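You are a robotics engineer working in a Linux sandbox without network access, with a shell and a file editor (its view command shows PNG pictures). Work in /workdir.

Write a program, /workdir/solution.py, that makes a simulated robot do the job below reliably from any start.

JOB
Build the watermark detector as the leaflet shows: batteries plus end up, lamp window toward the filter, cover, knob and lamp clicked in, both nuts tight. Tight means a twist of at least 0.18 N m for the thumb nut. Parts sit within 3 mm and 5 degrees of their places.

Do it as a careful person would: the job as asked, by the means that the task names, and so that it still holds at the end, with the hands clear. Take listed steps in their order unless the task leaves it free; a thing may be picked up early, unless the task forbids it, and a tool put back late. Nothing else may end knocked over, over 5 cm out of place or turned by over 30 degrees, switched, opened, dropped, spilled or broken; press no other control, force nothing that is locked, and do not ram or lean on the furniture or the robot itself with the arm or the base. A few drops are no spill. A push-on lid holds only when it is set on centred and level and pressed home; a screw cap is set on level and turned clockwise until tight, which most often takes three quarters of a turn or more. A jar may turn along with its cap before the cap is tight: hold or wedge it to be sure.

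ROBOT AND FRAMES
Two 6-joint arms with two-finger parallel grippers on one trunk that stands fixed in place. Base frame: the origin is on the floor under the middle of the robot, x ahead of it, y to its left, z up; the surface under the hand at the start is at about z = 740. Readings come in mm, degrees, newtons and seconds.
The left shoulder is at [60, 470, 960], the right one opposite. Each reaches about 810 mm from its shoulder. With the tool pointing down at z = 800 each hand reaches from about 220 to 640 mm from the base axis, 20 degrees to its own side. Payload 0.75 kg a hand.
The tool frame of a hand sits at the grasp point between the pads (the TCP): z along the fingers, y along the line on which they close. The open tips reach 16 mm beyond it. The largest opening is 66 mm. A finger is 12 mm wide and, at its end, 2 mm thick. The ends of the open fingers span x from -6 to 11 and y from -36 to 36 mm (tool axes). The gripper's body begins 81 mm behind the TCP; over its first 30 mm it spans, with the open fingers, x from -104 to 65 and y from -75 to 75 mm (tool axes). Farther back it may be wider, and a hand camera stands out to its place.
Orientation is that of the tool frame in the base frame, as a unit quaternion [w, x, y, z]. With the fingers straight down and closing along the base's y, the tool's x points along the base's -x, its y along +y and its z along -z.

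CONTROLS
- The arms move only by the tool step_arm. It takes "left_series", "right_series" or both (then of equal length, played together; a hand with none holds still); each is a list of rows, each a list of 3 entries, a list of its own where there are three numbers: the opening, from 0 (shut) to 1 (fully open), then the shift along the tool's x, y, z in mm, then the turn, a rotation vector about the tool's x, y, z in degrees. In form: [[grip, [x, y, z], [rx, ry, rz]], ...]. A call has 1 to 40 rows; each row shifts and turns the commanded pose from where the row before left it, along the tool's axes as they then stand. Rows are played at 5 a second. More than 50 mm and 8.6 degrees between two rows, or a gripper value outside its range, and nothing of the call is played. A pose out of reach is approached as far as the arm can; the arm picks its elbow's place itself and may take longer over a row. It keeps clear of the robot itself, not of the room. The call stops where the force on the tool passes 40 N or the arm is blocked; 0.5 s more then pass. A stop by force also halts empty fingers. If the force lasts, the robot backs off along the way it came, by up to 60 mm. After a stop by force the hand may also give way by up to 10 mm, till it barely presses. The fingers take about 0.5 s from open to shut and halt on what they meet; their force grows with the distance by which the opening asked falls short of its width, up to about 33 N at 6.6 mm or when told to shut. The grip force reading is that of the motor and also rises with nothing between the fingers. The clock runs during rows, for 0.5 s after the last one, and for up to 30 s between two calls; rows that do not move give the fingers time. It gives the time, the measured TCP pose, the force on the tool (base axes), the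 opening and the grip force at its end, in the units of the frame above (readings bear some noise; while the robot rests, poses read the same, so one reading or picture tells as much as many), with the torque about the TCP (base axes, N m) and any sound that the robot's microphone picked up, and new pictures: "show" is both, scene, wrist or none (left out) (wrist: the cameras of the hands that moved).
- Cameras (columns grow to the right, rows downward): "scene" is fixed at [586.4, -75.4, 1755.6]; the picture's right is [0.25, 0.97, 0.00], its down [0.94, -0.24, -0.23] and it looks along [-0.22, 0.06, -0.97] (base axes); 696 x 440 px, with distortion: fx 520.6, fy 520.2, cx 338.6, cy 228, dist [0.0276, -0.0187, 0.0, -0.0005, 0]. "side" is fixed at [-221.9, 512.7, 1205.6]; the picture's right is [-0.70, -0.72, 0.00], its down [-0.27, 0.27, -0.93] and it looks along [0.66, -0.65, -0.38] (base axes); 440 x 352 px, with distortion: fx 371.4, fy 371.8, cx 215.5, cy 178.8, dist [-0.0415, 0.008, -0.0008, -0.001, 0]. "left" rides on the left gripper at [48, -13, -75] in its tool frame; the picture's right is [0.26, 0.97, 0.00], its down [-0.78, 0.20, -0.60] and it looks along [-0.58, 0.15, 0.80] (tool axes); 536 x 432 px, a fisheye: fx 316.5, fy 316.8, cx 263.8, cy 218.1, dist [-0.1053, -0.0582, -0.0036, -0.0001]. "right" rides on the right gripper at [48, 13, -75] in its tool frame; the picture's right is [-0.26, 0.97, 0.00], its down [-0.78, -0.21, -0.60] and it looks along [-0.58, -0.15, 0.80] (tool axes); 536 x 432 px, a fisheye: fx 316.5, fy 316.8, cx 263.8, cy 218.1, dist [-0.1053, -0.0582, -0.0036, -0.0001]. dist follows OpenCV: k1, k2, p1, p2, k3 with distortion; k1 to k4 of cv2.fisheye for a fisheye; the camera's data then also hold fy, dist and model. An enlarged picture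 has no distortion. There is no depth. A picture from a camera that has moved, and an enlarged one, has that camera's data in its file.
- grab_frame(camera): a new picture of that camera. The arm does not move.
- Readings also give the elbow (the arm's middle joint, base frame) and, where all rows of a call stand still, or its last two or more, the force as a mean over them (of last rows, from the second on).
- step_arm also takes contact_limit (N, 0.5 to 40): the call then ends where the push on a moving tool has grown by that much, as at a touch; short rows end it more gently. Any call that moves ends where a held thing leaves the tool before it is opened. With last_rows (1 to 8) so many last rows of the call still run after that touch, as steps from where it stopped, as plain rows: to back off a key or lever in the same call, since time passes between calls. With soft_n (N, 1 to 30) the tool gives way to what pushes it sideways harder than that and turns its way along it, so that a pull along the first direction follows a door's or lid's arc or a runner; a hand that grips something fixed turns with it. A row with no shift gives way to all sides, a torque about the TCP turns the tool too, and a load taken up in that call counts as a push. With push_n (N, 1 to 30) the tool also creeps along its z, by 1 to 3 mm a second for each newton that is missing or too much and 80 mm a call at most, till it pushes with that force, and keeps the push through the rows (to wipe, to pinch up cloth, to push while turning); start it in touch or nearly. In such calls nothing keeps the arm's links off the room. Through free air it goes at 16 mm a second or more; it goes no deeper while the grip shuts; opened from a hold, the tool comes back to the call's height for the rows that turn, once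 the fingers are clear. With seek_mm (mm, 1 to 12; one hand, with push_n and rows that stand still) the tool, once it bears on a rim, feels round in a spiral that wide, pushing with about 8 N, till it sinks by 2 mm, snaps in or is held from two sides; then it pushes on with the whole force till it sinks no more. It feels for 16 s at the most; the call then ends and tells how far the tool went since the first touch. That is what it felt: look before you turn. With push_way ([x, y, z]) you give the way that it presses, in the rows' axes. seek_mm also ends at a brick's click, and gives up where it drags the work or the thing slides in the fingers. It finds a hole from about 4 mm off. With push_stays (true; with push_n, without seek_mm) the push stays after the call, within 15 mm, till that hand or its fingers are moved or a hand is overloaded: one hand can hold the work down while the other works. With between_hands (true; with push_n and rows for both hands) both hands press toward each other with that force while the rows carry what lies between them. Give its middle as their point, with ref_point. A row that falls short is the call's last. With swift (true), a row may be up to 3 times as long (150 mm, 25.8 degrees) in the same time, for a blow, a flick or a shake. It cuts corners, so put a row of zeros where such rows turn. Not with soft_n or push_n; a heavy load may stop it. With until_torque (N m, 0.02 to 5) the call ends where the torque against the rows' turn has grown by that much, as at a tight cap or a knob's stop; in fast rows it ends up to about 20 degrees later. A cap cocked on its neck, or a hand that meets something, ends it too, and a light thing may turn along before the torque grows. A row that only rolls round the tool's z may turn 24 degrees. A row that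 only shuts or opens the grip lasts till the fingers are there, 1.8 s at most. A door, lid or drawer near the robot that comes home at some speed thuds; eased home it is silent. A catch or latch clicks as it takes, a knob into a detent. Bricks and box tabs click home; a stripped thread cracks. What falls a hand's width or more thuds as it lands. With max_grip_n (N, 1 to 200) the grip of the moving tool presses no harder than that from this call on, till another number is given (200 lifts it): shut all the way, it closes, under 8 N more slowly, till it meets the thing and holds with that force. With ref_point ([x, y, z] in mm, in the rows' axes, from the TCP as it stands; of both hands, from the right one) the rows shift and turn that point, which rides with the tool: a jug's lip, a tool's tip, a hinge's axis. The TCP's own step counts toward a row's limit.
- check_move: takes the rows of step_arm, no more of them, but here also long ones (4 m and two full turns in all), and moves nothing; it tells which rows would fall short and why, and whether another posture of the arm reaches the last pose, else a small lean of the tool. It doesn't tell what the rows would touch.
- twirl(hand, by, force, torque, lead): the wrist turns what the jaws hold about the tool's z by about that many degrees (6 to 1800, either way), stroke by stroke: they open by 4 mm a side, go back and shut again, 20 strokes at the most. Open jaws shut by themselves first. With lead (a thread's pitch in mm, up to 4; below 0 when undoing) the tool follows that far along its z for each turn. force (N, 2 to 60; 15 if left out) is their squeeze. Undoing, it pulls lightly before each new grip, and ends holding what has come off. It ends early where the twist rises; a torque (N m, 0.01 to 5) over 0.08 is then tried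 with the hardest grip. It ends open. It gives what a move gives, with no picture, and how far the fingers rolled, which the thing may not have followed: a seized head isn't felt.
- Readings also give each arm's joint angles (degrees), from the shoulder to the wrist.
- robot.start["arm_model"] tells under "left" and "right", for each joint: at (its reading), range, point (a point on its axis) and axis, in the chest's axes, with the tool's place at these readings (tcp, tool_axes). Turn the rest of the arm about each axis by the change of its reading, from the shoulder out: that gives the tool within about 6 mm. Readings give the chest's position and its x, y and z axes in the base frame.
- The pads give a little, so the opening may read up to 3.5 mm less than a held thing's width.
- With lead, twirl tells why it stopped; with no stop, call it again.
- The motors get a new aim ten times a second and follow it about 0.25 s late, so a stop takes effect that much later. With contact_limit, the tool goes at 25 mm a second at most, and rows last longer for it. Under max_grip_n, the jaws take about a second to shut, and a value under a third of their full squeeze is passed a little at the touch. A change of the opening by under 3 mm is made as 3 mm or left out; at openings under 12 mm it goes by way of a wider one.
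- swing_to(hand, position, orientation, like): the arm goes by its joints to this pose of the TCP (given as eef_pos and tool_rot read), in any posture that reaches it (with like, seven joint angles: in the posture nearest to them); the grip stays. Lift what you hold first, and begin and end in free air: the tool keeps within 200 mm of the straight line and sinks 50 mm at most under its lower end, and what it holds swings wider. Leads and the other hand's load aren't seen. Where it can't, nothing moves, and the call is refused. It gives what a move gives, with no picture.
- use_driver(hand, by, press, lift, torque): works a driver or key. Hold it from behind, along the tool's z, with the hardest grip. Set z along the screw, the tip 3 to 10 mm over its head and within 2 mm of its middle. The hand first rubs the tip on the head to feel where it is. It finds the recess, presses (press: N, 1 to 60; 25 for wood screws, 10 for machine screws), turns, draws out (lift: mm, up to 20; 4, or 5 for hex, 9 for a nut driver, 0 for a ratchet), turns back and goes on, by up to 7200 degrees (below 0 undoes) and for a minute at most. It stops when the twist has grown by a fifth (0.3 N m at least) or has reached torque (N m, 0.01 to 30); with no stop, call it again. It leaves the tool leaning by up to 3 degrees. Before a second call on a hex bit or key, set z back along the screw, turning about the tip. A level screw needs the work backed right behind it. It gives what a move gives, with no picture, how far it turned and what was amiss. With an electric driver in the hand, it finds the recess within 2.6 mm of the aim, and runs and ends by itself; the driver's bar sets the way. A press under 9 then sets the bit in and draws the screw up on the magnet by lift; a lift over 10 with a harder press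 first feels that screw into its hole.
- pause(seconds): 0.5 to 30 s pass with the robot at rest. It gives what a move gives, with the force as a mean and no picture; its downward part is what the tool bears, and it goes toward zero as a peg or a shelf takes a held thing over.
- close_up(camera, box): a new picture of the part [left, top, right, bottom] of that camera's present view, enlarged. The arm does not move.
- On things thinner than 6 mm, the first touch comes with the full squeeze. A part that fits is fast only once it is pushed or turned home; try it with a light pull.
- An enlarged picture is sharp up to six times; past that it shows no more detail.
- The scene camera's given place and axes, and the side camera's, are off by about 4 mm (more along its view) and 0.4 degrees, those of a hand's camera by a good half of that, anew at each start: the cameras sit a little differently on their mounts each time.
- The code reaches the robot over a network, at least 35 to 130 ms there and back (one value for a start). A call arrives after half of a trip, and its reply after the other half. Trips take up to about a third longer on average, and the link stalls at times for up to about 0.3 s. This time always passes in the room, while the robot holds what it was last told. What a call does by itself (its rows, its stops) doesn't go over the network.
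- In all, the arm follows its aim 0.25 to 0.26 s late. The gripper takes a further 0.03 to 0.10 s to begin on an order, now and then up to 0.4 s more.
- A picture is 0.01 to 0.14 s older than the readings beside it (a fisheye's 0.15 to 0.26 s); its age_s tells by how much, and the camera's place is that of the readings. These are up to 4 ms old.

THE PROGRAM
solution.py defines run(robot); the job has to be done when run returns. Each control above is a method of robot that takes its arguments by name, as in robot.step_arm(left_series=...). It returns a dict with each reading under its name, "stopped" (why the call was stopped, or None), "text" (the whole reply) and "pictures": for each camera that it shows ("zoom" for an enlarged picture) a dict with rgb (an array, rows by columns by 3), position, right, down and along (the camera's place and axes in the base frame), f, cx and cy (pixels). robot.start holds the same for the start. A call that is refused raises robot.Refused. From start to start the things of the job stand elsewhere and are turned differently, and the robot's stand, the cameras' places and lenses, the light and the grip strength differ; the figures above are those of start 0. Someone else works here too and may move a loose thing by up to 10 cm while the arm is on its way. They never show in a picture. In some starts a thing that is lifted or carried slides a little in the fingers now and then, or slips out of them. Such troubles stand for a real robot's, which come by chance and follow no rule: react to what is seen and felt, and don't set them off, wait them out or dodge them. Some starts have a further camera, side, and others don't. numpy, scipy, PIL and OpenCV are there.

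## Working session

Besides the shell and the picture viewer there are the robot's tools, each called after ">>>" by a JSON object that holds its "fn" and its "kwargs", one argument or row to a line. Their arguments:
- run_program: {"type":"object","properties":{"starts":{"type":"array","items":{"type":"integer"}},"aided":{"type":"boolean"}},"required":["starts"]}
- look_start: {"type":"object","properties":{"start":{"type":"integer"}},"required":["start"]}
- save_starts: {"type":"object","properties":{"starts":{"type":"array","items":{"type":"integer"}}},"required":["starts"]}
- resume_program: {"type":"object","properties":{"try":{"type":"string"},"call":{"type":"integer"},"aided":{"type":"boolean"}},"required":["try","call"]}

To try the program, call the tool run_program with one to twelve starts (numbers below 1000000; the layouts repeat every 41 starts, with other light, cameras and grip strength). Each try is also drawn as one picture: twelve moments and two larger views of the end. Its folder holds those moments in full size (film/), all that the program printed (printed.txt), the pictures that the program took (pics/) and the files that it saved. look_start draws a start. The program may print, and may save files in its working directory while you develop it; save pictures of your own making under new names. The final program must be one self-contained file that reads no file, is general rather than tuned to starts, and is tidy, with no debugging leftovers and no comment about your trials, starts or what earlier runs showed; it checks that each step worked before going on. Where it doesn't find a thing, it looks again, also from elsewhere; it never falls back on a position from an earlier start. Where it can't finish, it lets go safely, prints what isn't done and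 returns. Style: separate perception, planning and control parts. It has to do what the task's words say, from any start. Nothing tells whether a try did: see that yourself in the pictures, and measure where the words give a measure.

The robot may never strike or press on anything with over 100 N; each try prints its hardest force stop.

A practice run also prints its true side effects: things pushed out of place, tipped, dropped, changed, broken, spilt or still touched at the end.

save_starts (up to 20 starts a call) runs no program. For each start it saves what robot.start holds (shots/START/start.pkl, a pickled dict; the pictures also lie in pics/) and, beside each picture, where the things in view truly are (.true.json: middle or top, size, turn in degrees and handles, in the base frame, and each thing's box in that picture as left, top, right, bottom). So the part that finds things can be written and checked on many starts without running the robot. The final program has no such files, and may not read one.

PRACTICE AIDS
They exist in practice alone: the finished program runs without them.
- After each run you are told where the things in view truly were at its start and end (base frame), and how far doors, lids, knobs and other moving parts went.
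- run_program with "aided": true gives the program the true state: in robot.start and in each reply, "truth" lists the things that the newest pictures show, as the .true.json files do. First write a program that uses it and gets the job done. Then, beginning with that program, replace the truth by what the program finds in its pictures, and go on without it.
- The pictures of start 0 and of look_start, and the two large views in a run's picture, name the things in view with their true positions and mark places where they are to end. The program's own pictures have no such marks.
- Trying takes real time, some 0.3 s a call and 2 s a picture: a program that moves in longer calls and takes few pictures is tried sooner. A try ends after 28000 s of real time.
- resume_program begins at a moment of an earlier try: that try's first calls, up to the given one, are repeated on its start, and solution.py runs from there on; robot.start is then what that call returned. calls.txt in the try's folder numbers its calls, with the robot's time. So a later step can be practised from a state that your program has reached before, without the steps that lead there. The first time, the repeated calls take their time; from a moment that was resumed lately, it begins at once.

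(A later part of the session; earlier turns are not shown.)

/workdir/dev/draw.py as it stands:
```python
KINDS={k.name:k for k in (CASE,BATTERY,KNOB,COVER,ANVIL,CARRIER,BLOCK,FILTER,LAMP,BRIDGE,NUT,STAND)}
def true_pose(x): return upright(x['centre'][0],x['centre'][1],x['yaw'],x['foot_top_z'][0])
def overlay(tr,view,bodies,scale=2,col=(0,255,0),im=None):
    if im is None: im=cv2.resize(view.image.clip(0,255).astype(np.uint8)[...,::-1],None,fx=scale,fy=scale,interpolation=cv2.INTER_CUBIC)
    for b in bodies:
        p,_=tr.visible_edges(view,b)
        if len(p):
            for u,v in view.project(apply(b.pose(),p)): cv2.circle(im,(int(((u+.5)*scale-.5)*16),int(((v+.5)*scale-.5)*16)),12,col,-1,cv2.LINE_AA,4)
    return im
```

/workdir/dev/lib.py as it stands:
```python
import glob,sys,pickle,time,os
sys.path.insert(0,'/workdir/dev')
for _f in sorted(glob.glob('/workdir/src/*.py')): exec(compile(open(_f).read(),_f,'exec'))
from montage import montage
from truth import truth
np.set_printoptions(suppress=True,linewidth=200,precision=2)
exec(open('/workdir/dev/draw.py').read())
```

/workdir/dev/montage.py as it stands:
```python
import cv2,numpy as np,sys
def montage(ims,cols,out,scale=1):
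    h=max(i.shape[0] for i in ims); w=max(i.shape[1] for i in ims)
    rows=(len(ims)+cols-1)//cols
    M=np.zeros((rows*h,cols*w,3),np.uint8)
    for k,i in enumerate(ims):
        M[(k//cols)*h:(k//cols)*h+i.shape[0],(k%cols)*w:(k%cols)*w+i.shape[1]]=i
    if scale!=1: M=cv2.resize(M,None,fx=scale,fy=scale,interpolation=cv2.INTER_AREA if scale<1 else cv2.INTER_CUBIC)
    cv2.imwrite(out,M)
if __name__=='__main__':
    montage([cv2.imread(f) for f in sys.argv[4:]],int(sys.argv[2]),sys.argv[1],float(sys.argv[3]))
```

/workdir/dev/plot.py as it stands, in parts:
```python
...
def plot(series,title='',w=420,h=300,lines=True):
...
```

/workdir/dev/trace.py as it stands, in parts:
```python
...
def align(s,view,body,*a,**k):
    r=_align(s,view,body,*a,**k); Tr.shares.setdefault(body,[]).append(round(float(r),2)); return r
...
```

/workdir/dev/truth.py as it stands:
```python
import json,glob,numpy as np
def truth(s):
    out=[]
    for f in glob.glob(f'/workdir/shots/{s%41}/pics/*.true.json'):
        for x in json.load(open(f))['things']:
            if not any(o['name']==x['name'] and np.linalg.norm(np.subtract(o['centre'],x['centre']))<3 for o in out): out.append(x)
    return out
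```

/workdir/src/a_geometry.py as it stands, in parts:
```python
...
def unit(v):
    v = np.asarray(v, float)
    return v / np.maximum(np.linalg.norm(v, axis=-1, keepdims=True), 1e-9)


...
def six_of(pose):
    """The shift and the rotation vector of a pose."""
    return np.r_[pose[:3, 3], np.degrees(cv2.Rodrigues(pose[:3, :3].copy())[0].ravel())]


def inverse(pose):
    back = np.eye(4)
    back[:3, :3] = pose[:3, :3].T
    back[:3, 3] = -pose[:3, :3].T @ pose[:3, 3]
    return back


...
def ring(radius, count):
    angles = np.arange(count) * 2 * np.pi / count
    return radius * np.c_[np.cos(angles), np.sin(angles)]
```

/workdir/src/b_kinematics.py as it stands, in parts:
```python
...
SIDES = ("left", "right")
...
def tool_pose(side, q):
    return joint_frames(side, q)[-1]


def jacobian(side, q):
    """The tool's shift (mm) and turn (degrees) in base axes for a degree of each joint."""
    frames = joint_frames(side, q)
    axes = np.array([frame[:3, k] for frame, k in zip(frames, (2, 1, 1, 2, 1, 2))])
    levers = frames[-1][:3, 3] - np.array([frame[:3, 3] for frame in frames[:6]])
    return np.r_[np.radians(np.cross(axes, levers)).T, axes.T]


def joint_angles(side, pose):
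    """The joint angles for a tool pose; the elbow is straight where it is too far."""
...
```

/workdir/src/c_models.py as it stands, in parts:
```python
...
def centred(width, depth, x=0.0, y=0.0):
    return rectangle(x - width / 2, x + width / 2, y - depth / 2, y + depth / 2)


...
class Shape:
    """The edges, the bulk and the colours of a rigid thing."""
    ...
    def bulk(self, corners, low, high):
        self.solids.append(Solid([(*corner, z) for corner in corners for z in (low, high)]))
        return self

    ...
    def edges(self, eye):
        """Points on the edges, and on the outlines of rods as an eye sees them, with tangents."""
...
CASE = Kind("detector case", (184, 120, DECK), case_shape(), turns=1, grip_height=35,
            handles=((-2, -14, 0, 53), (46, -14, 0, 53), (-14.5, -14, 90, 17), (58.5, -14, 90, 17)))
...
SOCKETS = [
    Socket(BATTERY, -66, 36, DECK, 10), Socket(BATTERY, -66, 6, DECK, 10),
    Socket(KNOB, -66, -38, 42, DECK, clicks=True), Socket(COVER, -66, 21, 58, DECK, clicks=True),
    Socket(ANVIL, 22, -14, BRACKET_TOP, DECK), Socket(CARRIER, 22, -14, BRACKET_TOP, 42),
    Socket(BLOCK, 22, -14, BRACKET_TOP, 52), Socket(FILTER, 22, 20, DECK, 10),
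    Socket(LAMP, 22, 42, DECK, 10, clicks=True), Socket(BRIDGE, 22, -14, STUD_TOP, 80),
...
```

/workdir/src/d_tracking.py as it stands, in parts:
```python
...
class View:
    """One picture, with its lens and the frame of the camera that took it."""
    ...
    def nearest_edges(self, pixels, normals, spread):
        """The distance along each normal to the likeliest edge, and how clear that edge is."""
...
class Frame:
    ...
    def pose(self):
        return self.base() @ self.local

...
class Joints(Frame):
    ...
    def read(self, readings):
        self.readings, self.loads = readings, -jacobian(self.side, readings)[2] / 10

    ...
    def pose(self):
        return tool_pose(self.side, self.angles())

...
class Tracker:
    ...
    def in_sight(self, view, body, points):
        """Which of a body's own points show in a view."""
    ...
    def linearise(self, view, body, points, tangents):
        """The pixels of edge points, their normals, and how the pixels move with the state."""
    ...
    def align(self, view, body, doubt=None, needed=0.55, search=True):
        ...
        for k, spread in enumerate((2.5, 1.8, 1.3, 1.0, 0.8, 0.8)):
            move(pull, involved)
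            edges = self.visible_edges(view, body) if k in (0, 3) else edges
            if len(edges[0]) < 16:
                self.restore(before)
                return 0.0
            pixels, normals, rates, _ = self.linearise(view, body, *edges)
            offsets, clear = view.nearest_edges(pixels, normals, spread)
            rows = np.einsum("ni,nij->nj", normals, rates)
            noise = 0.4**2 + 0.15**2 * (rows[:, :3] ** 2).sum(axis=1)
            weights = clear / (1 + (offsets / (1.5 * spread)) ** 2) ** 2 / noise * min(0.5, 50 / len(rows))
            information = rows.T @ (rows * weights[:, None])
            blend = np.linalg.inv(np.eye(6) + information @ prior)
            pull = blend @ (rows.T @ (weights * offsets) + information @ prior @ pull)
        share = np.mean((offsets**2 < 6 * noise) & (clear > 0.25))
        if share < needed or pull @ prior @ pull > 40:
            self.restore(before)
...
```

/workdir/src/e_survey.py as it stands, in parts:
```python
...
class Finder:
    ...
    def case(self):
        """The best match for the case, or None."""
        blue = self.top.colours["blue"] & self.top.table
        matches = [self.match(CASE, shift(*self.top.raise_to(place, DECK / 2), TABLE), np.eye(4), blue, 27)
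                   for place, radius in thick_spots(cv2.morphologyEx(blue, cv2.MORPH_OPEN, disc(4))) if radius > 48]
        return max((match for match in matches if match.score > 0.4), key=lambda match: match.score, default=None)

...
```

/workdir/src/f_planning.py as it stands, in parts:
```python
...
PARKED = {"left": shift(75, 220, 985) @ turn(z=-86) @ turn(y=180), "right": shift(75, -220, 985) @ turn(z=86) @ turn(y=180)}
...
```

View /workdir/runs/012_start0/film.png

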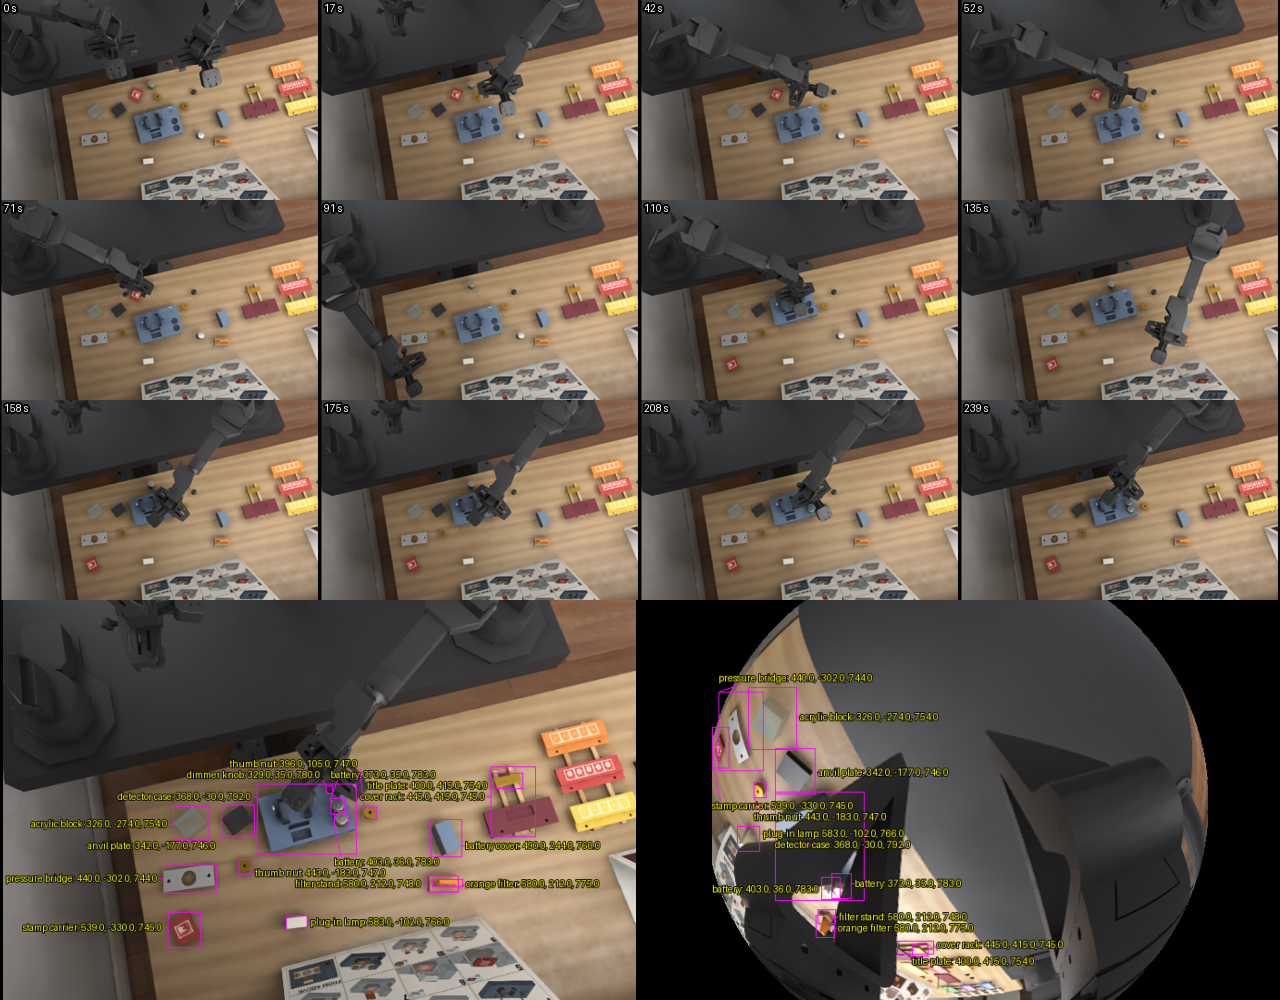

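```bash
cd /workdir/dev && cat > lib2.py <<'EOF'
exec(open('/workdir/dev/lib.py').read())
import gzip
class Un(pickle.Unpickler):
    def find_class(s,m,n):
        if n in globals() and isinstance(globals()[n],type) and not m.startswith(('numpy','scipy','builtins')): return globals()[n]
        return super().find_class(m,n)
    def persistent_load(s,i):
        if i in('robot','none'): return None
        if i[0]=='g': return globals()[i[2:]]
        if i[0]=='s': return SOCKETS[int(i[2:])]
        k=[k for k in globals().values() if isinstance(k,Kind) and k.name==i[2:]][0]
        return k if i[0]=='k' else k.shape
def load(path): return Un(gzip.open(path)).load()
def moves(path):
    f=open(path,'rb'); out=[]
    while True:
        try: out.append(pickle.load(f))
        except EOFError: return out
EOF
cat > geo1.py <<'EOF'
exec(open('lib2.py').read())
from scipy.optimize import least_squares
names='W D deck wellr shaft_r shaft_top slotw slotd sockw sockd bx0 bx1 bx2 by0 by1 btop stud_r stud_x well1 well2 sloty socky'.split()
p0=np.array([184,120,32,13.75,3,44,45.6,9.7,41.4,21.7,16.4,28.2,31.6,23,26.4,55,2.9,42,6,36,20,42.])
def shp(p):
    W,D,deck,wr,sr,st,sw,sd,kw,kd,b0,b1,b2,y0,y1,bt,r,sx,w1,w2,sy,ky=p
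    s=Shape(spacing=4.0)
    def line(a,b,n):
        a,b=np.array(a,float),np.array(b,float); s.points.append(np.linspace(a,b,n+2)[1:-1]); s.tangents.append(np.tile(unit(b-a),(n,1)))
    def outl(c,z,n):
        for k in range(len(c)): line((*c[k-1],z),(*c[k],z),n)
    c=centred(W,D); outl(c,0,30); outl(c,deck,30); [line((*x,0),(*x,deck),7) for x in c]; s.bulk(c,0,deck)
    def circ(r,z,x,y,n=30):
        sp=ring(1,n); s.points.append(np.c_[sp*r+[x,y],np.full(n,z)]); s.tangents.append(np.c_[-sp[:,1],sp[:,0],np.zeros(n)])
    circ(wr,deck,-66,w1); circ(wr,deck,-66,w2); circ(sr,st,-66,-38,12)
    outl(centred(sw,sd,22,sy),deck,6); outl(centred(kw,kd,22,ky),deck,8)
    for sign in (1,-1):
        half=[(b0,y0),(b0,y1),(b2,y1),(b2,-y1),(b0,-y1),(b0,-y0),(b1,-y0),(b1,y0)]
        c=np.array(half)*[sign,1]+[22,-14]; outl(c,deck,4); outl(c,bt,4); [line((*x,deck),(*x,bt),5) for x in c]
        for wall in ([0,1,2,7],[2,3,6,7],[3,4,5,6]): s.bulk(c[wall],deck-1,bt)
        s.rods.append((np.array([22+sx*sign,-14]),r,np.arange(36,100,3.))); s.bulk(ring(r,16)+[22+sx*sign,-14],deck,104)
    return s
S0=shp(p0); dS=[shp(p0+0.05*e) for e in np.eye(len(p0))]
files=sorted(glob.glob('/workdir/runs/012_start0/st/look*.pkl'))[:27]
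for it in range(3):
    H=np.eye(len(p0))*0.3; g=np.zeros(len(p0)); n=0
    S0=shp(p0); dS=[shp(p0+0.05*e) for e in np.eye(len(p0))]
    for f in files:
        tr,hand,focus,pic=load(f); case=[t for t in tr.things if t.kind is CASE][0]; case.shape=S0
        v=View(pic,hand.camera); sh=tr.align(v,case,[4,4,4,1.5,1.5,1.5],0.7)
        if not sh: continue
        eye=(inverse(case.pose())@v.camera.pose())[:3,3]
        P,T=S0.edges(eye); m=tr.in_sight(v,case,P)
        if m.sum()<120: continue
        px,nm,rates,_=tr.linearise(v,case,P[m],T[m]); off,cl=v.nearest_edges(px,nm,1.3)
        rows=np.einsum('ni,nij->nj',nm,rates); w=cl/(1+(off/1.2)**2)**2
        A=np.stack([((d.edges(eye)[0][m]-P[m])@case.pose()[:3,:3].T*rows[:,:3]).sum(1)/0.05 for d in dS],1)
        B=rows*w[:,None]**.5; A=A*w[:,None]**.5; y=off*w**.5
        Q=np.linalg.qr(B)[0]; A=A-Q@(Q.T@A); y=y-Q@(Q.T@y); H+=A.T@A; g+=A.T@y; n+=1
    H[17,17]+=1e4; H[0,0]+=1e2
    p0=p0+np.linalg.solve(H,g); sd=np.sqrt(np.diag(np.linalg.inv(H)))
    print(n,' '.join('%s %.2f(%.2f)'%x for x in zip(names,p0,sd)))
EOF
python3 geo1.py
```

```text
14 W 183.86(0.08) D 119.68(0.11) deck 30.26(0.31) wellr 13.81(0.03) shaft_r 2.82(0.08) shaft_top 42.13(0.40) slotw 45.13(0.47) slotd 9.84(0.25) sockw 41.36(0.19) sockd 21.77(0.21) bx0 16.33(0.06) bx1 28.20(0.09) bx2 31.79(0.07) by0 23.18(0.07) by1 26.09(0.06) btop 53.74(0.35) stud_r 2.88(0.03) stud_x 42.00(0.01) well1 5.89(0.08) well2 36.05(0.10) sloty 19.99(0.14) socky 41.98(0.12)
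14 W 183.74(0.08) D 119.48(0.10) deck 29.90(0.24) wellr 13.82(0.03) shaft_r 2.62(0.08) shaft_top 41.70(0.33) slotw 44.98(0.45) slotd 9.85(0.25) sockw 41.34(0.19) sockd 21.73(0.21) bx0 16.26(0.05) bx1 28.16(0.08) bx2 31.88(0.07) by0 23.19(0.06) by1 25.93(0.06) btop 53.65(0.27) stud_r 2.87(0.03) stud_x 42.01(0.01) well1 5.86(0.08) well2 36.04(0.10) sloty 20.00(0.13) socky 41.96(0.12)
14 W 183.65(0.08) D 119.36(0.10) deck 29.80(0.24) wellr 13.81(0.03) shaft_r 2.40(0.08) shaft_top 41.49(0.32) slotw 44.87(0.43) slotd 9.84(0.25) sockw 41.31(0.19) sockd 21.72(0.21) bx0 16.23(0.05) bx1 28.14(0.08) bx2 31.91(0.06) by0 23.18(0.06) by1 25.86(0.05) btop 53.64(0.27) stud_r 2.87(0.03) stud_x 42.01(0.01) well1 5.88(0.08) well2 36.05(0.10) sloty 20.00(0.13) socky 41.94(0.12)
```

```bash
cd /workdir/dev && cat plot.py && cat > lag1.py <<'EOF'
exec(open('lib2.py').read())
M=moves('/workdir/runs/012_start0/moves.pkl')
for m in M:
    if m['call'] in range(29,39) or m['call'] in range(94,131):
        print(m['call'],m['side'][0],[w for w in m['who'] if w not in('steer','move')][-1][:6].ljust(6),'dc',m['c']-m['c0'],'dq',m['q']-m['q0'],'c-q',m['c']-m['q'],'h',m['head'].astype(int))
print([m['q'] for m in M if m['call'] in (30,100)])
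EOF
python3 lag1.py
```

```text
import cv2,numpy as np
COL=[(200,0,0),(0,0,220),(0,150,0),(200,0,200),(0,160,200),(0,0,0),(120,120,0)]
def plot(series,title='',w=420,h=300,lines=True):
    im=np.full((h,w,3),255,np.uint8); A=np.concatenate([np.c_[x,y] for x,y in series]); lo=A.min(0); hi=A.max(0)+1e-9
    for k,(x,y) in enumerate(series):
        P=(np.c_[x,y]-lo)/(hi-lo); P=np.c_[45+P[:,0]*(w-55),h-20-P[:,1]*(h-40)].astype(np.int32)
        if lines: cv2.polylines(im,[P],False,COL[k%7],1,cv2.LINE_AA)
        for p in P: cv2.circle(im,tuple(p.tolist()),2,COL[k%7],-1)
    for t in(0,.25,.5,.75,1):
        cv2.putText(im,'%.3g'%(lo[1]+t*(hi[1]-lo[1])),(0,int(h-17-t*(h-40))),0,.35,(0,0,0)); cv2.putText(im,'%.3g'%(lo[0]+t*(hi[0]-lo[0])),(int(30+t*(w-60)),h-4),0,.35,(0,0,0))
    cv2.putText(im,title,(60,12),0,.45,(0,0,0)); return im
29 r glide  dc [-0.03  2.15  0.52 -0.53 -2.37  3.33] dq [ 0.14  2.12  0.86 -0.59 -2.63  3.29] c-q [-0.39  0.86  0.   -0.69  0.18  0.43] h [-1  1  1 -1 -1  1]
30 r glide  dc [-0.02  1.3  -1.04  1.02 -1.2  -0.29] dq [ 0.1   1.31 -0.77  0.96 -0.98 -0.06] c-q [-0.51  0.85 -0.27 -0.63 -0.04  0.19] h [-1  1 -1  1 -1 -1]
32 r trim   dc [ 0.    0.    0.   -2.25  0.77  0.  ] dq [-0.03  0.09 -0.04 -1.82  0.18 -0.18] c-q [-0.47  0.76 -0.24 -1.07  0.55  0.38] h [-1  1 -1 -1  1 -1]
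33 r trim   dc [ 0.    0.    0.   -0.11  0.14  0.  ] dq [-0.03  0.02  0.02 -0.3   0.12  0.04] c-q [-0.44  0.74 -0.26 -0.88  0.57  0.34] h [-1  1 -1 -1  1 -1]
34 r dip    dc [0.   0.42 0.   0.   0.   0.  ] dq [ 0.01  0.31 -0.03 -0.    0.4   0.  ] c-q [-0.45  0.84 -0.23 -0.88  0.17  0.33] h [-1  1 -1 -1  1 -1]
35 r trim   dc [ 0.    0.    0.    0.   -0.41  0.  ] dq [-0.    0.12  0.   -0.13 -0.02 -0.05] c-q [-0.45  0.72 -0.23 -0.76 -0.22  0.38] h [-1  1 -1 -1 -1 -1]
36 r trim   dc [ 0.    0.    0.    0.96 -0.11  0.  ] dq [ 0.02  0.01 -0.    0.77 -0.31  0.14] c-q [-0.47  0.71 -0.23 -0.56 -0.02  0.24] h [-1  1 -1  1 -1 -1]
37 r trim   dc [ 0.    0.    0.   -0.75  0.    0.  ] dq [-0.1   0.03 -0.04 -0.03 -0.04 -0.35] c-q [-0.38  0.68 -0.19 -1.29  0.02  0.59] h [-1  1 -1 -1 -1 -1]
38 r trim   dc [ 0.    0.    0.   -0.13  0.48  0.  ] dq [-0.03  0.02 -0.01 -0.26  0.09  0.03] c-q [-0.35  0.66 -0.18 -1.16  0.42  0.55] h [-1  1 -1 -1  1 -1]
94 l travel dc [-16.11 -12.27  20.12  -1.46  -7.66   5.62] dq [-15.82 -12.98  20.53  -1.32  -7.7    5.93] c-q [-0.15 -2.04  0.52  1.22 -0.29 -0.72] h [-1 -1  1 -1 -1  1]
96 l glide  dc [ 0.38  3.17  1.77  0.65 -3.    0.15] dq [ 0.13  0.53  2.49  0.51 -3.32  0.05] c-q [ 0.11  0.6  -0.2   1.36  0.03 -0.62] h [ 1  1  1  1 -1 -1]
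98 l trim   dc [ 0.    0.    0.    0.34 -0.87  0.  ] dq [-0.    0.16 -0.33  0.42 -0.3   0.01] c-q [ 0.11  0.44  0.13  1.28 -0.54 -0.64] h [ 1  1  1  1 -1 -1]
99 l trim   dc [ 0.    0.    0.    0.06 -0.03  0.  ] dq [ 0.02  0.   -0.01 -0.   -0.29  0.01] c-q [ 0.09  0.44  0.13  1.34 -0.28 -0.65] h [ 1  1  1  1 -1 -1]
100 l trim   dc [0.   0.   0.   0.04 0.58 0.  ] dq [-0.02  0.02  0.26  0.28  0.27 -0.  ] c-q [ 0.12  0.42 -0.13  1.1   0.03 -0.64] h [ 1  1  1  1  1 -1]
101 l trim   dc [ 0.    0.    0.   -0.89 -0.48  0.  ] dq [ 0.02 -0.01 -0.02 -0.56 -0.24  0.1 ] c-q [ 0.09  0.43 -0.11  0.76 -0.21 -0.74] h [ 1  1  1 -1 -1 -1]
102 l trim   dc [ 0.    0.    0.    0.77 -0.02  0.  ] dq [-0.04 -0.01  0.06  0.35 -0.15 -0.12] c-q [ 0.13  0.44 -0.17  1.18 -0.08 -0.63] h [ 1  1  1  1 -1 -1]
103 l trim   dc [0.   0.   0.   0.09 0.2  0.  ] dq [-0.01  0.03  0.04  0.23 -0.08  0.01] c-q [ 0.14  0.41 -0.2   1.04  0.2  -0.63] h [ 1  1  1  1  1 -1]
104 l trim   dc [ 0.    0.    0.   -0.8   0.05  0.  ] dq [ 0.03  0.01 -0.   -0.52  0.01 -0.03] c-q [ 0.11  0.4  -0.2   0.76  0.25 -0.6 ] h [ 1  1  1 -1  1 -1]
105 l trim   dc [0.   0.   0.   0.75 0.05 0.  ] dq [ 0.01  0.03 -0.05 -0.11  0.09  0.14] c-q [ 0.1   0.37 -0.15  1.62  0.21 -0.75] h [ 1  1  1  1  1 -1]
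106 l dip    dc [0.  0.7 0.  0.  0.  0. ] dq [-0.02  0.34 -0.05  0.41  0.2  -0.15] c-q [ 0.13  0.74 -0.1   1.21  0.01 -0.6 ] h [ 1  1  1  1  1 -1]
107 l dip    dc [0.   0.23 0.   0.   0.   0.  ] dq [ 0.01  0.13  0.01 -0.01 -0.08  0.01] c-q [ 0.11  0.84 -0.11  1.22  0.09 -0.61] h [ 1  1  1  1  1 -1]
109 l glide  dc [-0.34 -4.3  -0.47  0.15  1.57 -0.1 ] dq [-0.18 -1.26 -0.51  0.17  1.9   0.02] c-q [-0.05 -2.2  -0.07  1.2  -0.23 -0.73] h [-1 -1 -1  1  1 -1]
111 l glide  dc [ 0.2   3.52 -0.05  0.03 -0.86  0.06] dq [ 0.03  0.78 -0.33  0.09 -0.41  0.01] c-q [ 0.13  0.54  0.22  1.14 -0.68 -0.67] h [ 1  1 -1  1 -1 -1]
113 l trim   dc [ 0.    0.    0.    0.14 -0.31  0.  ] dq [-0.    0.01  0.06  0.04 -0.84 -0.  ] c-q [ 0.13  0.52  0.15  1.24 -0.15 -0.67] h [ 1  1 -1  1 -1 -1]
114 l trim   dc [0.   0.   0.   0.04 0.28 0.  ] dq [ 0.01 -0.    0.05 -0.02 -0.05 -0.06] c-q [ 0.12  0.53  0.11  1.3   0.18 -0.61] h [ 1  1 -1  1  1 -1]
115 l trim   dc [0.   0.   0.   0.03 0.11 0.  ] dq [-0.01  0.02  0.    0.02  0.03 -0.01] c-q [ 0.13  0.51  0.1   1.3   0.26 -0.6 ] h [ 1  1 -1  1  1 -1]
116 l trim   dc [0.   0.   0.   0.03 0.09 0.  ] dq [0.01 0.07 0.01 0.22 0.37 0.04] c-q [ 0.12  0.44  0.1   1.11 -0.03 -0.65] h [ 1  1 -1  1  1 -1]
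117 l trim   dc [ 0.    0.    0.   -0.95 -0.6   0.  ] dq [-0.01  0.09 -0.19 -0.82  0.08 -0.07] c-q [ 0.12  0.34  0.29  0.99 -0.71 -0.58] h [ 1  1 -1 -1 -1 -1]
118 l trim   dc [ 0.    0.    0.    0.83 -0.05  0.  ] dq [-0.    0.02 -0.    0.41 -0.21 -0.05] c-q [ 0.12  0.33  0.29  1.41 -0.54 -0.53] h [ 1  1 -1  1 -1 -1]
119 l trim   dc [0.   0.   0.   0.12 0.58 0.  ] dq [ 0.   -0.01  0.66  0.23 -0.39  0.02] c-q [ 0.12  0.34 -0.37  1.31  0.42 -0.55] h [ 1  1 -1  1  1 -1]
120 l trim   dc [ 0.    0.    0.    0.   -0.98  0.  ] dq [ 0.    0.   -0.04  0.09 -0.05 -0.01] c-q [ 0.12  0.34 -0.33  1.22 -0.51 -0.54] h [ 1  1 -1  1 -1 -1]
121 l dip    dc [0.   0.71 0.   0.   0.   0.  ] dq [-0.02  0.32 -0.14  0.07 -0.33 -0.01] c-q [ 0.14  0.74 -0.2   1.15 -0.18 -0.52] h [ 1  1 -1  1 -1 -1]
122 l dip    dc [0.   0.27 0.   0.   0.   0.  ] dq [-0.02  0.   -0.01  0.01 -0.04 -0.01] c-q [ 0.15  1.01 -0.19  1.14 -0.15 -0.52] h [ 1  1 -1  1 -1 -1]
124 l glide  dc [-0.02 -4.63  0.22 -0.94  1.56 -0.01] dq [ 0.07 -1.72  0.09 -0.82  0.88  0.23] c-q [ 0.07 -1.9  -0.05  1.02  0.53 -0.76] h [ 1 -1 -1 -1  1 -1]
126 l glide  dc [ 0.    3.66 -0.03  0.63 -1.02  0.07] dq [ 0.02  1.04  0.13  0.29 -0.55 -0.01] c-q [ 0.05  0.72 -0.22  1.36  0.07 -0.67] h [ 1  1 -1  1 -1 -1]
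128 l trim   dc [ 0.    0.    0.    0.13 -0.36  0.  ] dq [ 0.    0.11 -0.02  0.17 -0.02  0.05] c-q [ 0.04  0.61 -0.2   1.32 -0.28 -0.72] h [ 1  1 -1  1 -1 -1]
129 l trim   dc [ 0.    0.    0.    0.02 -0.04  0.  ] dq [ 0.    0.01 -0.02  0.   -0.01  0.  ] c-q [ 0.04  0.6  -0.18  1.35 -0.31 -0.72] h [ 1  1 -1  1 -1 -1]
130 l dip    dc [0.   0.79 0.   0.   0.   0.  ] dq [-0.03  0.78 -0.1   0.25 -0.21 -0.1 ] c-q [ 0.07  0.61 -0.08  1.09 -0.1  -0.62] h [ 1  1 -1  1 -1 -1]
[array([60.53, 53.51, 61.71, -1.3 , 67.4 , -0.12]), array([-50.73,  50.59,  57.35,  -1.42,  73.08,   9.01])]
```

```bash
cd /workdir/dev && cat > lag2.py <<'EOF'
exec(open('lib2.py').read())
M=moves('/workdir/runs/012_start0/moves.pkl')
for m in M:
    w=[w for w in m['who'] if w not in('steer','move')]
    if w[-1]=='travel':
        print(m['call'],m['side'][0],'q',m['q'].round().astype(int),'c-q',m['c']-m['q'],'h',m['head'].astype(int),'err',m['c']-m['q']-m['lag'])
EOF
python3 lag2.py; ls /workdir/runs/011_start43 /workdir/runs/010_start0
```

```text
14 l q [-52   8 100  -2  56   2] c-q [-0.28  1.07 -0.67  1.5  -0.1  -1.48] h [ 1  1 -1  0 -1  1] err [-0.43  0.36 -0.17  1.5   0.29 -1.78]
16 l q [-52  34  69  -2  77 -49] c-q [-0.26  1.14 -0.83  1.2   0.54 -1.01] h [-1  1 -1  1  1 -1] err [-0.11  0.36 -0.24  0.95  0.29 -0.71]
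18 l q [-52  34  69  -2  78  52] c-q [ 0.1   0.71 -0.28  0.85  0.1  -0.11] h [ 1  1 -1  1  1  1] err [ 0.16 -0.24  0.42  0.6  -0.3  -0.11]
20 l q [-86 -20 125  -1  75   1] c-q [-0.11  0.29 -0.16 -0.06  0.07 -0.71] h [-1 -1  1  1 -1 -1] err [ 0.09  1.05 -0.66 -0.31  0.32 -0.11]
21 r q [ 49   8 101   1  56  -1] c-q [ 0.02  1.13 -1.19 -1.25  0.07  1.08] h [-1  1 -1  0 -1 -1] err [ 0.17  0.42 -0.69 -1.25  0.46  1.38]
23 r q [ 49  34  69  -1  80 -53] c-q [ 0.05  0.84 -0.9  -1.12  0.55  0.41] h [ 1  1 -1 -1  1 -1] err [-0.1   0.02 -0.1  -0.87  0.3   0.41]
25 r q [49 34 70 -1 80 47] c-q [-0.09 -1.31 -0.27 -1.06  0.25  0.89] h [-1 -1  1 -1  1  1] err [-0.02  0.51 -0.77 -0.51 -0.15  0.59]
27 r q [60 50 62 -2 71 -3] c-q [-0.22  0.83  0.34 -0.76 -0.09  0.39] h [ 1  1  1 -1 -1 -1] err [-0.32  0.07  0.14  0.05  0.08  0.18]
42 r q [36 42 82 -1 61  3] c-q [-0.31  0.4   0.29 -1.48 -0.07  0.89] h [-1  1  1  1 -1  1] err [-0.24 -0.55  0.16 -1.15 -0.06  0.38]
50 r q [ 59  34  94  -2  56 -86] c-q [-0.29  1.11 -0.01 -0.83  0.26  0.29] h [ 1  1  1 -1 -1 -1] err [-0.23  0.39 -0.22 -0.1   0.3  -0.01]
59 r q [16 46 76  0 62 -2] c-q [-0.37  0.26 -0.23 -1.92  0.46  1.4 ] h [-1  1  1  1 -1  1] err [-0.05 -0.49 -0.63 -1.29  0.72  0.64]
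67 r q [53 54 36 -9 87 50] c-q [ 0.01  0.73 -0.69 -1.15  0.28  0.4 ] h [ 1  1 -1 -1  1  1] err [ 0.19  0.38  0.   -0.37 -0.2  -0.66]
82 r q [ 86 -19 124  -2  77  -1] c-q [-0.18  0.08 -0.04  0.18  0.56 -0.11] h [ 1 -1  1  1  1 -1] err [-0.02  0.74 -0.26  1.04  0.29 -0.55]
83 l q [-35  60  36  -3  85   4] c-q [ 0.17  0.54 -0.76  1.53  0.48 -0.61] h [ 1  1 -1 -1  1  1] err [ 0.16 -0.17 -0.27  1.78  0.24 -0.55]
94 l q [-51  50  55  -3  77   9] c-q [-0.15 -2.04  0.52  1.22 -0.29 -0.72] h [-1 -1  1 -1 -1  1] err [ 0.01  0.03  0.02  1.17  0.09 -0.39]
139 l q [-66  43  67  -2  70  -6] c-q [ 0.03  1.29 -0.84  0.78  0.5  -0.66] h [-1  1 -1 -1  1 -1] err [ 0.13  0.64 -0.7   0.13  0.27 -0.03]
150 l q [-53  45  64  -2  72 -68] c-q [ 0.04  0.97  0.07  1.09 -0.09 -1.19] h [ 1  1  1 -1 -1 -1] err [-0.07 -0.14 -0.18  0.26  0.29 -0.55]
167 l q [-47  29 103  -2  49   1] c-q [ 0.17 -1.29  0.24  1.45 -0.05 -1.05] h [ 1 -1  1 -1 -1  1] err [ 0.1  -0.08  0.19  0.48  0.08 -0.34]
178 l q [-58  40  75   1  65   0] c-q [-0.09  1.34 -0.97  1.07  0.6  -0.6 ] h [-1  1 -1  1  1  1] err [-0.08  0.45 -0.56 -0.52  0.34  0.72]
/workdir/runs/010_start0:
calls.txt
film
film.png
out.txt
pics
printed.txt
solution.py

/workdir/runs/011_start43:
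calls.txt
film
film.png
log.pkl
out.txt
pics
printed.txt
solution.py
```

```bash
cd /workdir/dev && cat > lag3.py <<'EOF'
exec(open('lib2.py').read())
from scipy.optimize import least_squares
M=moves('/workdir/runs/012_start0/moves.pkl')
for side in SIDES:
    m0=[m for m in M if m['side']==side][0]; T0=tool_pose(side,m0['c0'])
    print(side,'parked in measured frame',six_of(inverse(T0)@PARKED[side]),'joints',joint_angles(side,PARKED[side])-m0['c0'])
    X=PARKED[side]@inverse(T0)
    for m in M:
        w=[w for w in m['who'] if w not in('steer','move')]
        if w[-1]=='travel' and m['side']==side:
            c=joint_angles(side,X@tool_pose(side,m['c']))
            print(m['call'],m['side'][0],'q',m['q'].round().astype(int),'c-q',c-m['q'],'h',m['head'].astype(int))
EOF
python3 lag3.py; head -c 1500 /workdir/runs/012_start0/calls.txt
```

```text
left parked in measured frame [ 1.01 -0.2  -6.06  0.02 -1.88  0.36] joints [-0.05 -1.78  0.34 -0.   -0.44  0.31]
14 l q [-52   8 100  -2  56   2] c-q [ 0.08 -0.22 -0.58  0.01 -0.42 -0.25] h [ 1  1 -1  0 -1  1]
16 l q [-52  34  69  -2  77 -49] c-q [-0.17 -0.15 -0.86  0.1   0.33 -0.32] h [-1  1 -1  1  1 -1]
18 l q [-52  34  69  -2  78  52] c-q [ 0.19 -0.56 -0.32 -0.26 -0.11  0.59] h [ 1  1 -1  1  1  1]
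20 l q [-86 -20 125  -1  75   1] c-q [-0.14 -1.49  0.19 -0.08 -0.36 -0.37] h [-1 -1  1  1 -1 -1]
83 l q [-35  60  36  -3  85   4] c-q [ 0.08 -0.07 -1.45  0.05  0.63 -0.21] h [ 1  1 -1 -1  1  1]
94 l q [-51  50  55  -3  77   9] c-q [-0.2  -3.25  0.34  0.09 -0.41 -0.16] h [-1 -1  1 -1 -1  1]
139 l q [-66  43  67  -2  70  -6] c-q [-0.1  -0.21 -0.89  0.08  0.3  -0.18] h [-1  1 -1 -1  1 -1]
150 l q [-53  45  64  -2  72 -68] c-q [-0.06 -0.27 -0.1   0.   -0.23 -0.57] h [ 1  1  1 -1 -1 -1]
167 l q [-47  29 103  -2  49   1] c-q [ 0.11 -2.35  0.1  -0.18 -0.24  0.28] h [ 1 -1  1 -1 -1  1]
178 l q [-58  40  75   1  65   0] c-q [-0.2  -0.02 -1.09  0.08  0.4   0.06] h [-1  1 -1  1  1  1]
right parked in measured frame [ 0.86  1.25 -5.25 -0.03 -1.68 -0.43] joints [ 0.28 -1.57  0.32  0.01 -0.42 -0.16]
21 r q [ 49   8 101   1  56  -1] c-q [-0.14 -0.   -1.02  0.15 -0.27  0.01] h [-1  1 -1  0 -1 -1]
23 r q [ 49  34  69  -1  80 -53] c-q [ 0.13 -0.31 -0.8  -0.1   0.26 -0.15] h [ 1  1 -1 -1  1 -1]
25 r q [49 34 70 -1 80 47] c-q [-0.06 -2.47 -0.15 -0.02 -0.05  0.3 ] h [-1 -1  1 -1  1  1]
27 r q [60 50 62 -2 71 -3] c-q [ 0.11 -0.42  0.29  0.03 -0.29 -0.01] h [ 1  1  1 -1 -1 -1]
42 r q [36 42 82 -1 61  3] c-q [ 0.04 -0.36  0.16 -0.   -0.26 -0.03] h [-1  1  1  1 -1  1]
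50 r q [ 59  34  94  -2  56 -86] c-q [ 0.02 -0.09 -0.04  0.1  -0.   -0.4 ] h [ 1  1  1 -1 -1 -1]
59 r q [16 46 76  0 62 -2] c-q [ 0.01  0.03 -0.42 -0.15  0.3   0.42] h [-1  1  1  1 -1  1]
67 r q [53 54 36 -9 87 50] c-q [ 0.18 -0.53 -0.55 -0.21 -0.03  0.2 ] h [ 1  1 -1 -1  1  1]
82 r q [ 86 -19 124  -2  77  -1] c-q [ 0.09 -1.5   0.28  0.19  0.13 -0.25] h [ 1 -1  1  1  1 -1]
1 1.9 s swing_to
2 3.6 s swing_to
3 3.7 s grab_frame
4 5.2 s close_up
5 6.0 s close_up
6 6.4 s close_up
7 6.8 s close_up
8 7.5 s close_up
9 8.0 s close_up
10 8.8 s close_up
11 8.9 s close_up
12 9.1 s close_up
13 9.6 s close_up
14 13.2 s step_arm
15 13.2 s grab_frame
16 16.7 s step_arm
17 16.8 s grab_frame
18 21.6 s step_arm
19 21.7 s grab_frame
20 25.5 s step_arm
21 28.7 s step_arm
22 28.7 s grab_frame
23 32.2 s step_arm
24 32.3 s grab_frame
25 37.1 s step_arm
26 37.2 s grab_frame
27 41.6 s step_arm
28 41.7 s grab_frame
29 43.7 s step_arm
30 45.3 s step_arm
31 45.3 s grab_frame
32 46.3 s step_arm
33 47.1 s step_arm
34 48.0 s step_arm
35 48.8 s step_arm
36 49.5 s step_arm
37 50.3 s step_arm
38 51.0 s step_arm
39 52.2 s step_arm
40 54.2 s step_arm
41 54.2 s grab_frame
42 58.3 s step_arm
43 58.3 s grab_frame
44 60.3 s step_arm
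45 61.5 s step_arm
46 62.6 s step_arm
47 63.8 s step_arm
48 65.7 s step_arm
49 65.8 s grab_frame
50 71.4 s step_arm
51 71.5 s grab_frame
52 73.5 s step_arm
53 75.0 s step_arm
54 75.1 s grab_frame
55 76.1 s step_arm
56 77.3 s step_arm
57 79.2 s step_arm
58 79.3 s grab_frame
59 85.4 s step_arm
60 85.5 s grab_frame
61 87.2 s step_arm
62 88.3 s step_arm
63 89.5 s step_arm
64 90.6 s step_arm
65 92.6 s step_arm
66 92.6 s grab_frame
67 96.5 s step_arm
68 96.6 s grab_frame
69 98.6 s step_arm
70 101.2 s step_arm
71 101.2 s grab_frame
72 102.2 s step_arm
73 103.0 s step_arm
74 103.8 s step_arm
75 104.7 s step_arm
76 105.9 s step_arm
77 110.0 s step_arm
78 110.8 s st
```

```bash
cd /workdir/dev && cat > lag4.py <<'EOF'
exec(open('lib2.py').read())
from plot import plot
M=moves('/workdir/runs/012_start0/moves.pkl'); D=[]
for side in SIDES:
    m0=[m for m in M if m['side']==side][0]; X=PARKED[side]@inverse(tool_pose(side,m0['c0']))
    for m in M:
        w=[w for w in m['who'] if w not in('steer','move')]
        if m['side']==side and w[-1] in('travel','glide') and w[-2] not in('lower','slide_case'):
            c=joint_angles(side,X@tool_pose(side,m['c']))
            D.append((c-m['q'],m['head'],-jacobian(side,m['q'])[2]/10,m['q']-m['q0'],np.full(6,w[-1]=='travel'),np.full(6,side=='left')))
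D=np.array(D); ims=[]
for j in range(6):
    y,h,l,dq,tv,lf=D[:,:,j].T; ok=(dq*h>0.3)|(tv>0)
    A=np.c_[np.ones(len(y)),l,h,h*l][ok]; co=np.linalg.solve(A.T@A+np.diag([1e-3,.02,1e-3,.02]),A.T@y[ok]); r=y[ok]-A@co
    print(j,co,'rms',r.std().round(2),'travel',r[tv[ok]>0].std().round(2),'glide',r[tv[ok]==0].std().round(2),ok.sum())
    ims.append(plot([(l[s]+1e-3*np.arange(s.sum()),y[s]) for s in [ok&(h==a)&(tv==b) for b in (0,1) for a in(1,-1)] if s.any()],str(j),lines=False))
cv2.imwrite('../view/a.png',np.vstack([np.hstack(ims[:3]),np.hstack(ims[3:])]))
EOF
python3 lag4.py
```

```text
0 [-0.01  0.    0.1   0.  ] rms 0.08 travel 0.08 glide 0.11 22
1 [ 0.24 -2.06  0.44  0.97] rms 0.15 travel 0.17 glide 0.12 47
2 [-0.33  0.08 -0.15  0.94] rms 0.31 travel 0.31 glide 0.3 40
3 [ 0.04 -0.41  0.05  0.3 ] rms 0.13 travel 0.13 glide 0.12 30
4 [-0.07 -0.76  0.22  0.13] rms 0.24 travel 0.21 glide 0.25 48
5 [-0.09 -0.    0.11 -0.  ] rms 0.23 travel 0.24 glide 0.18 29
```

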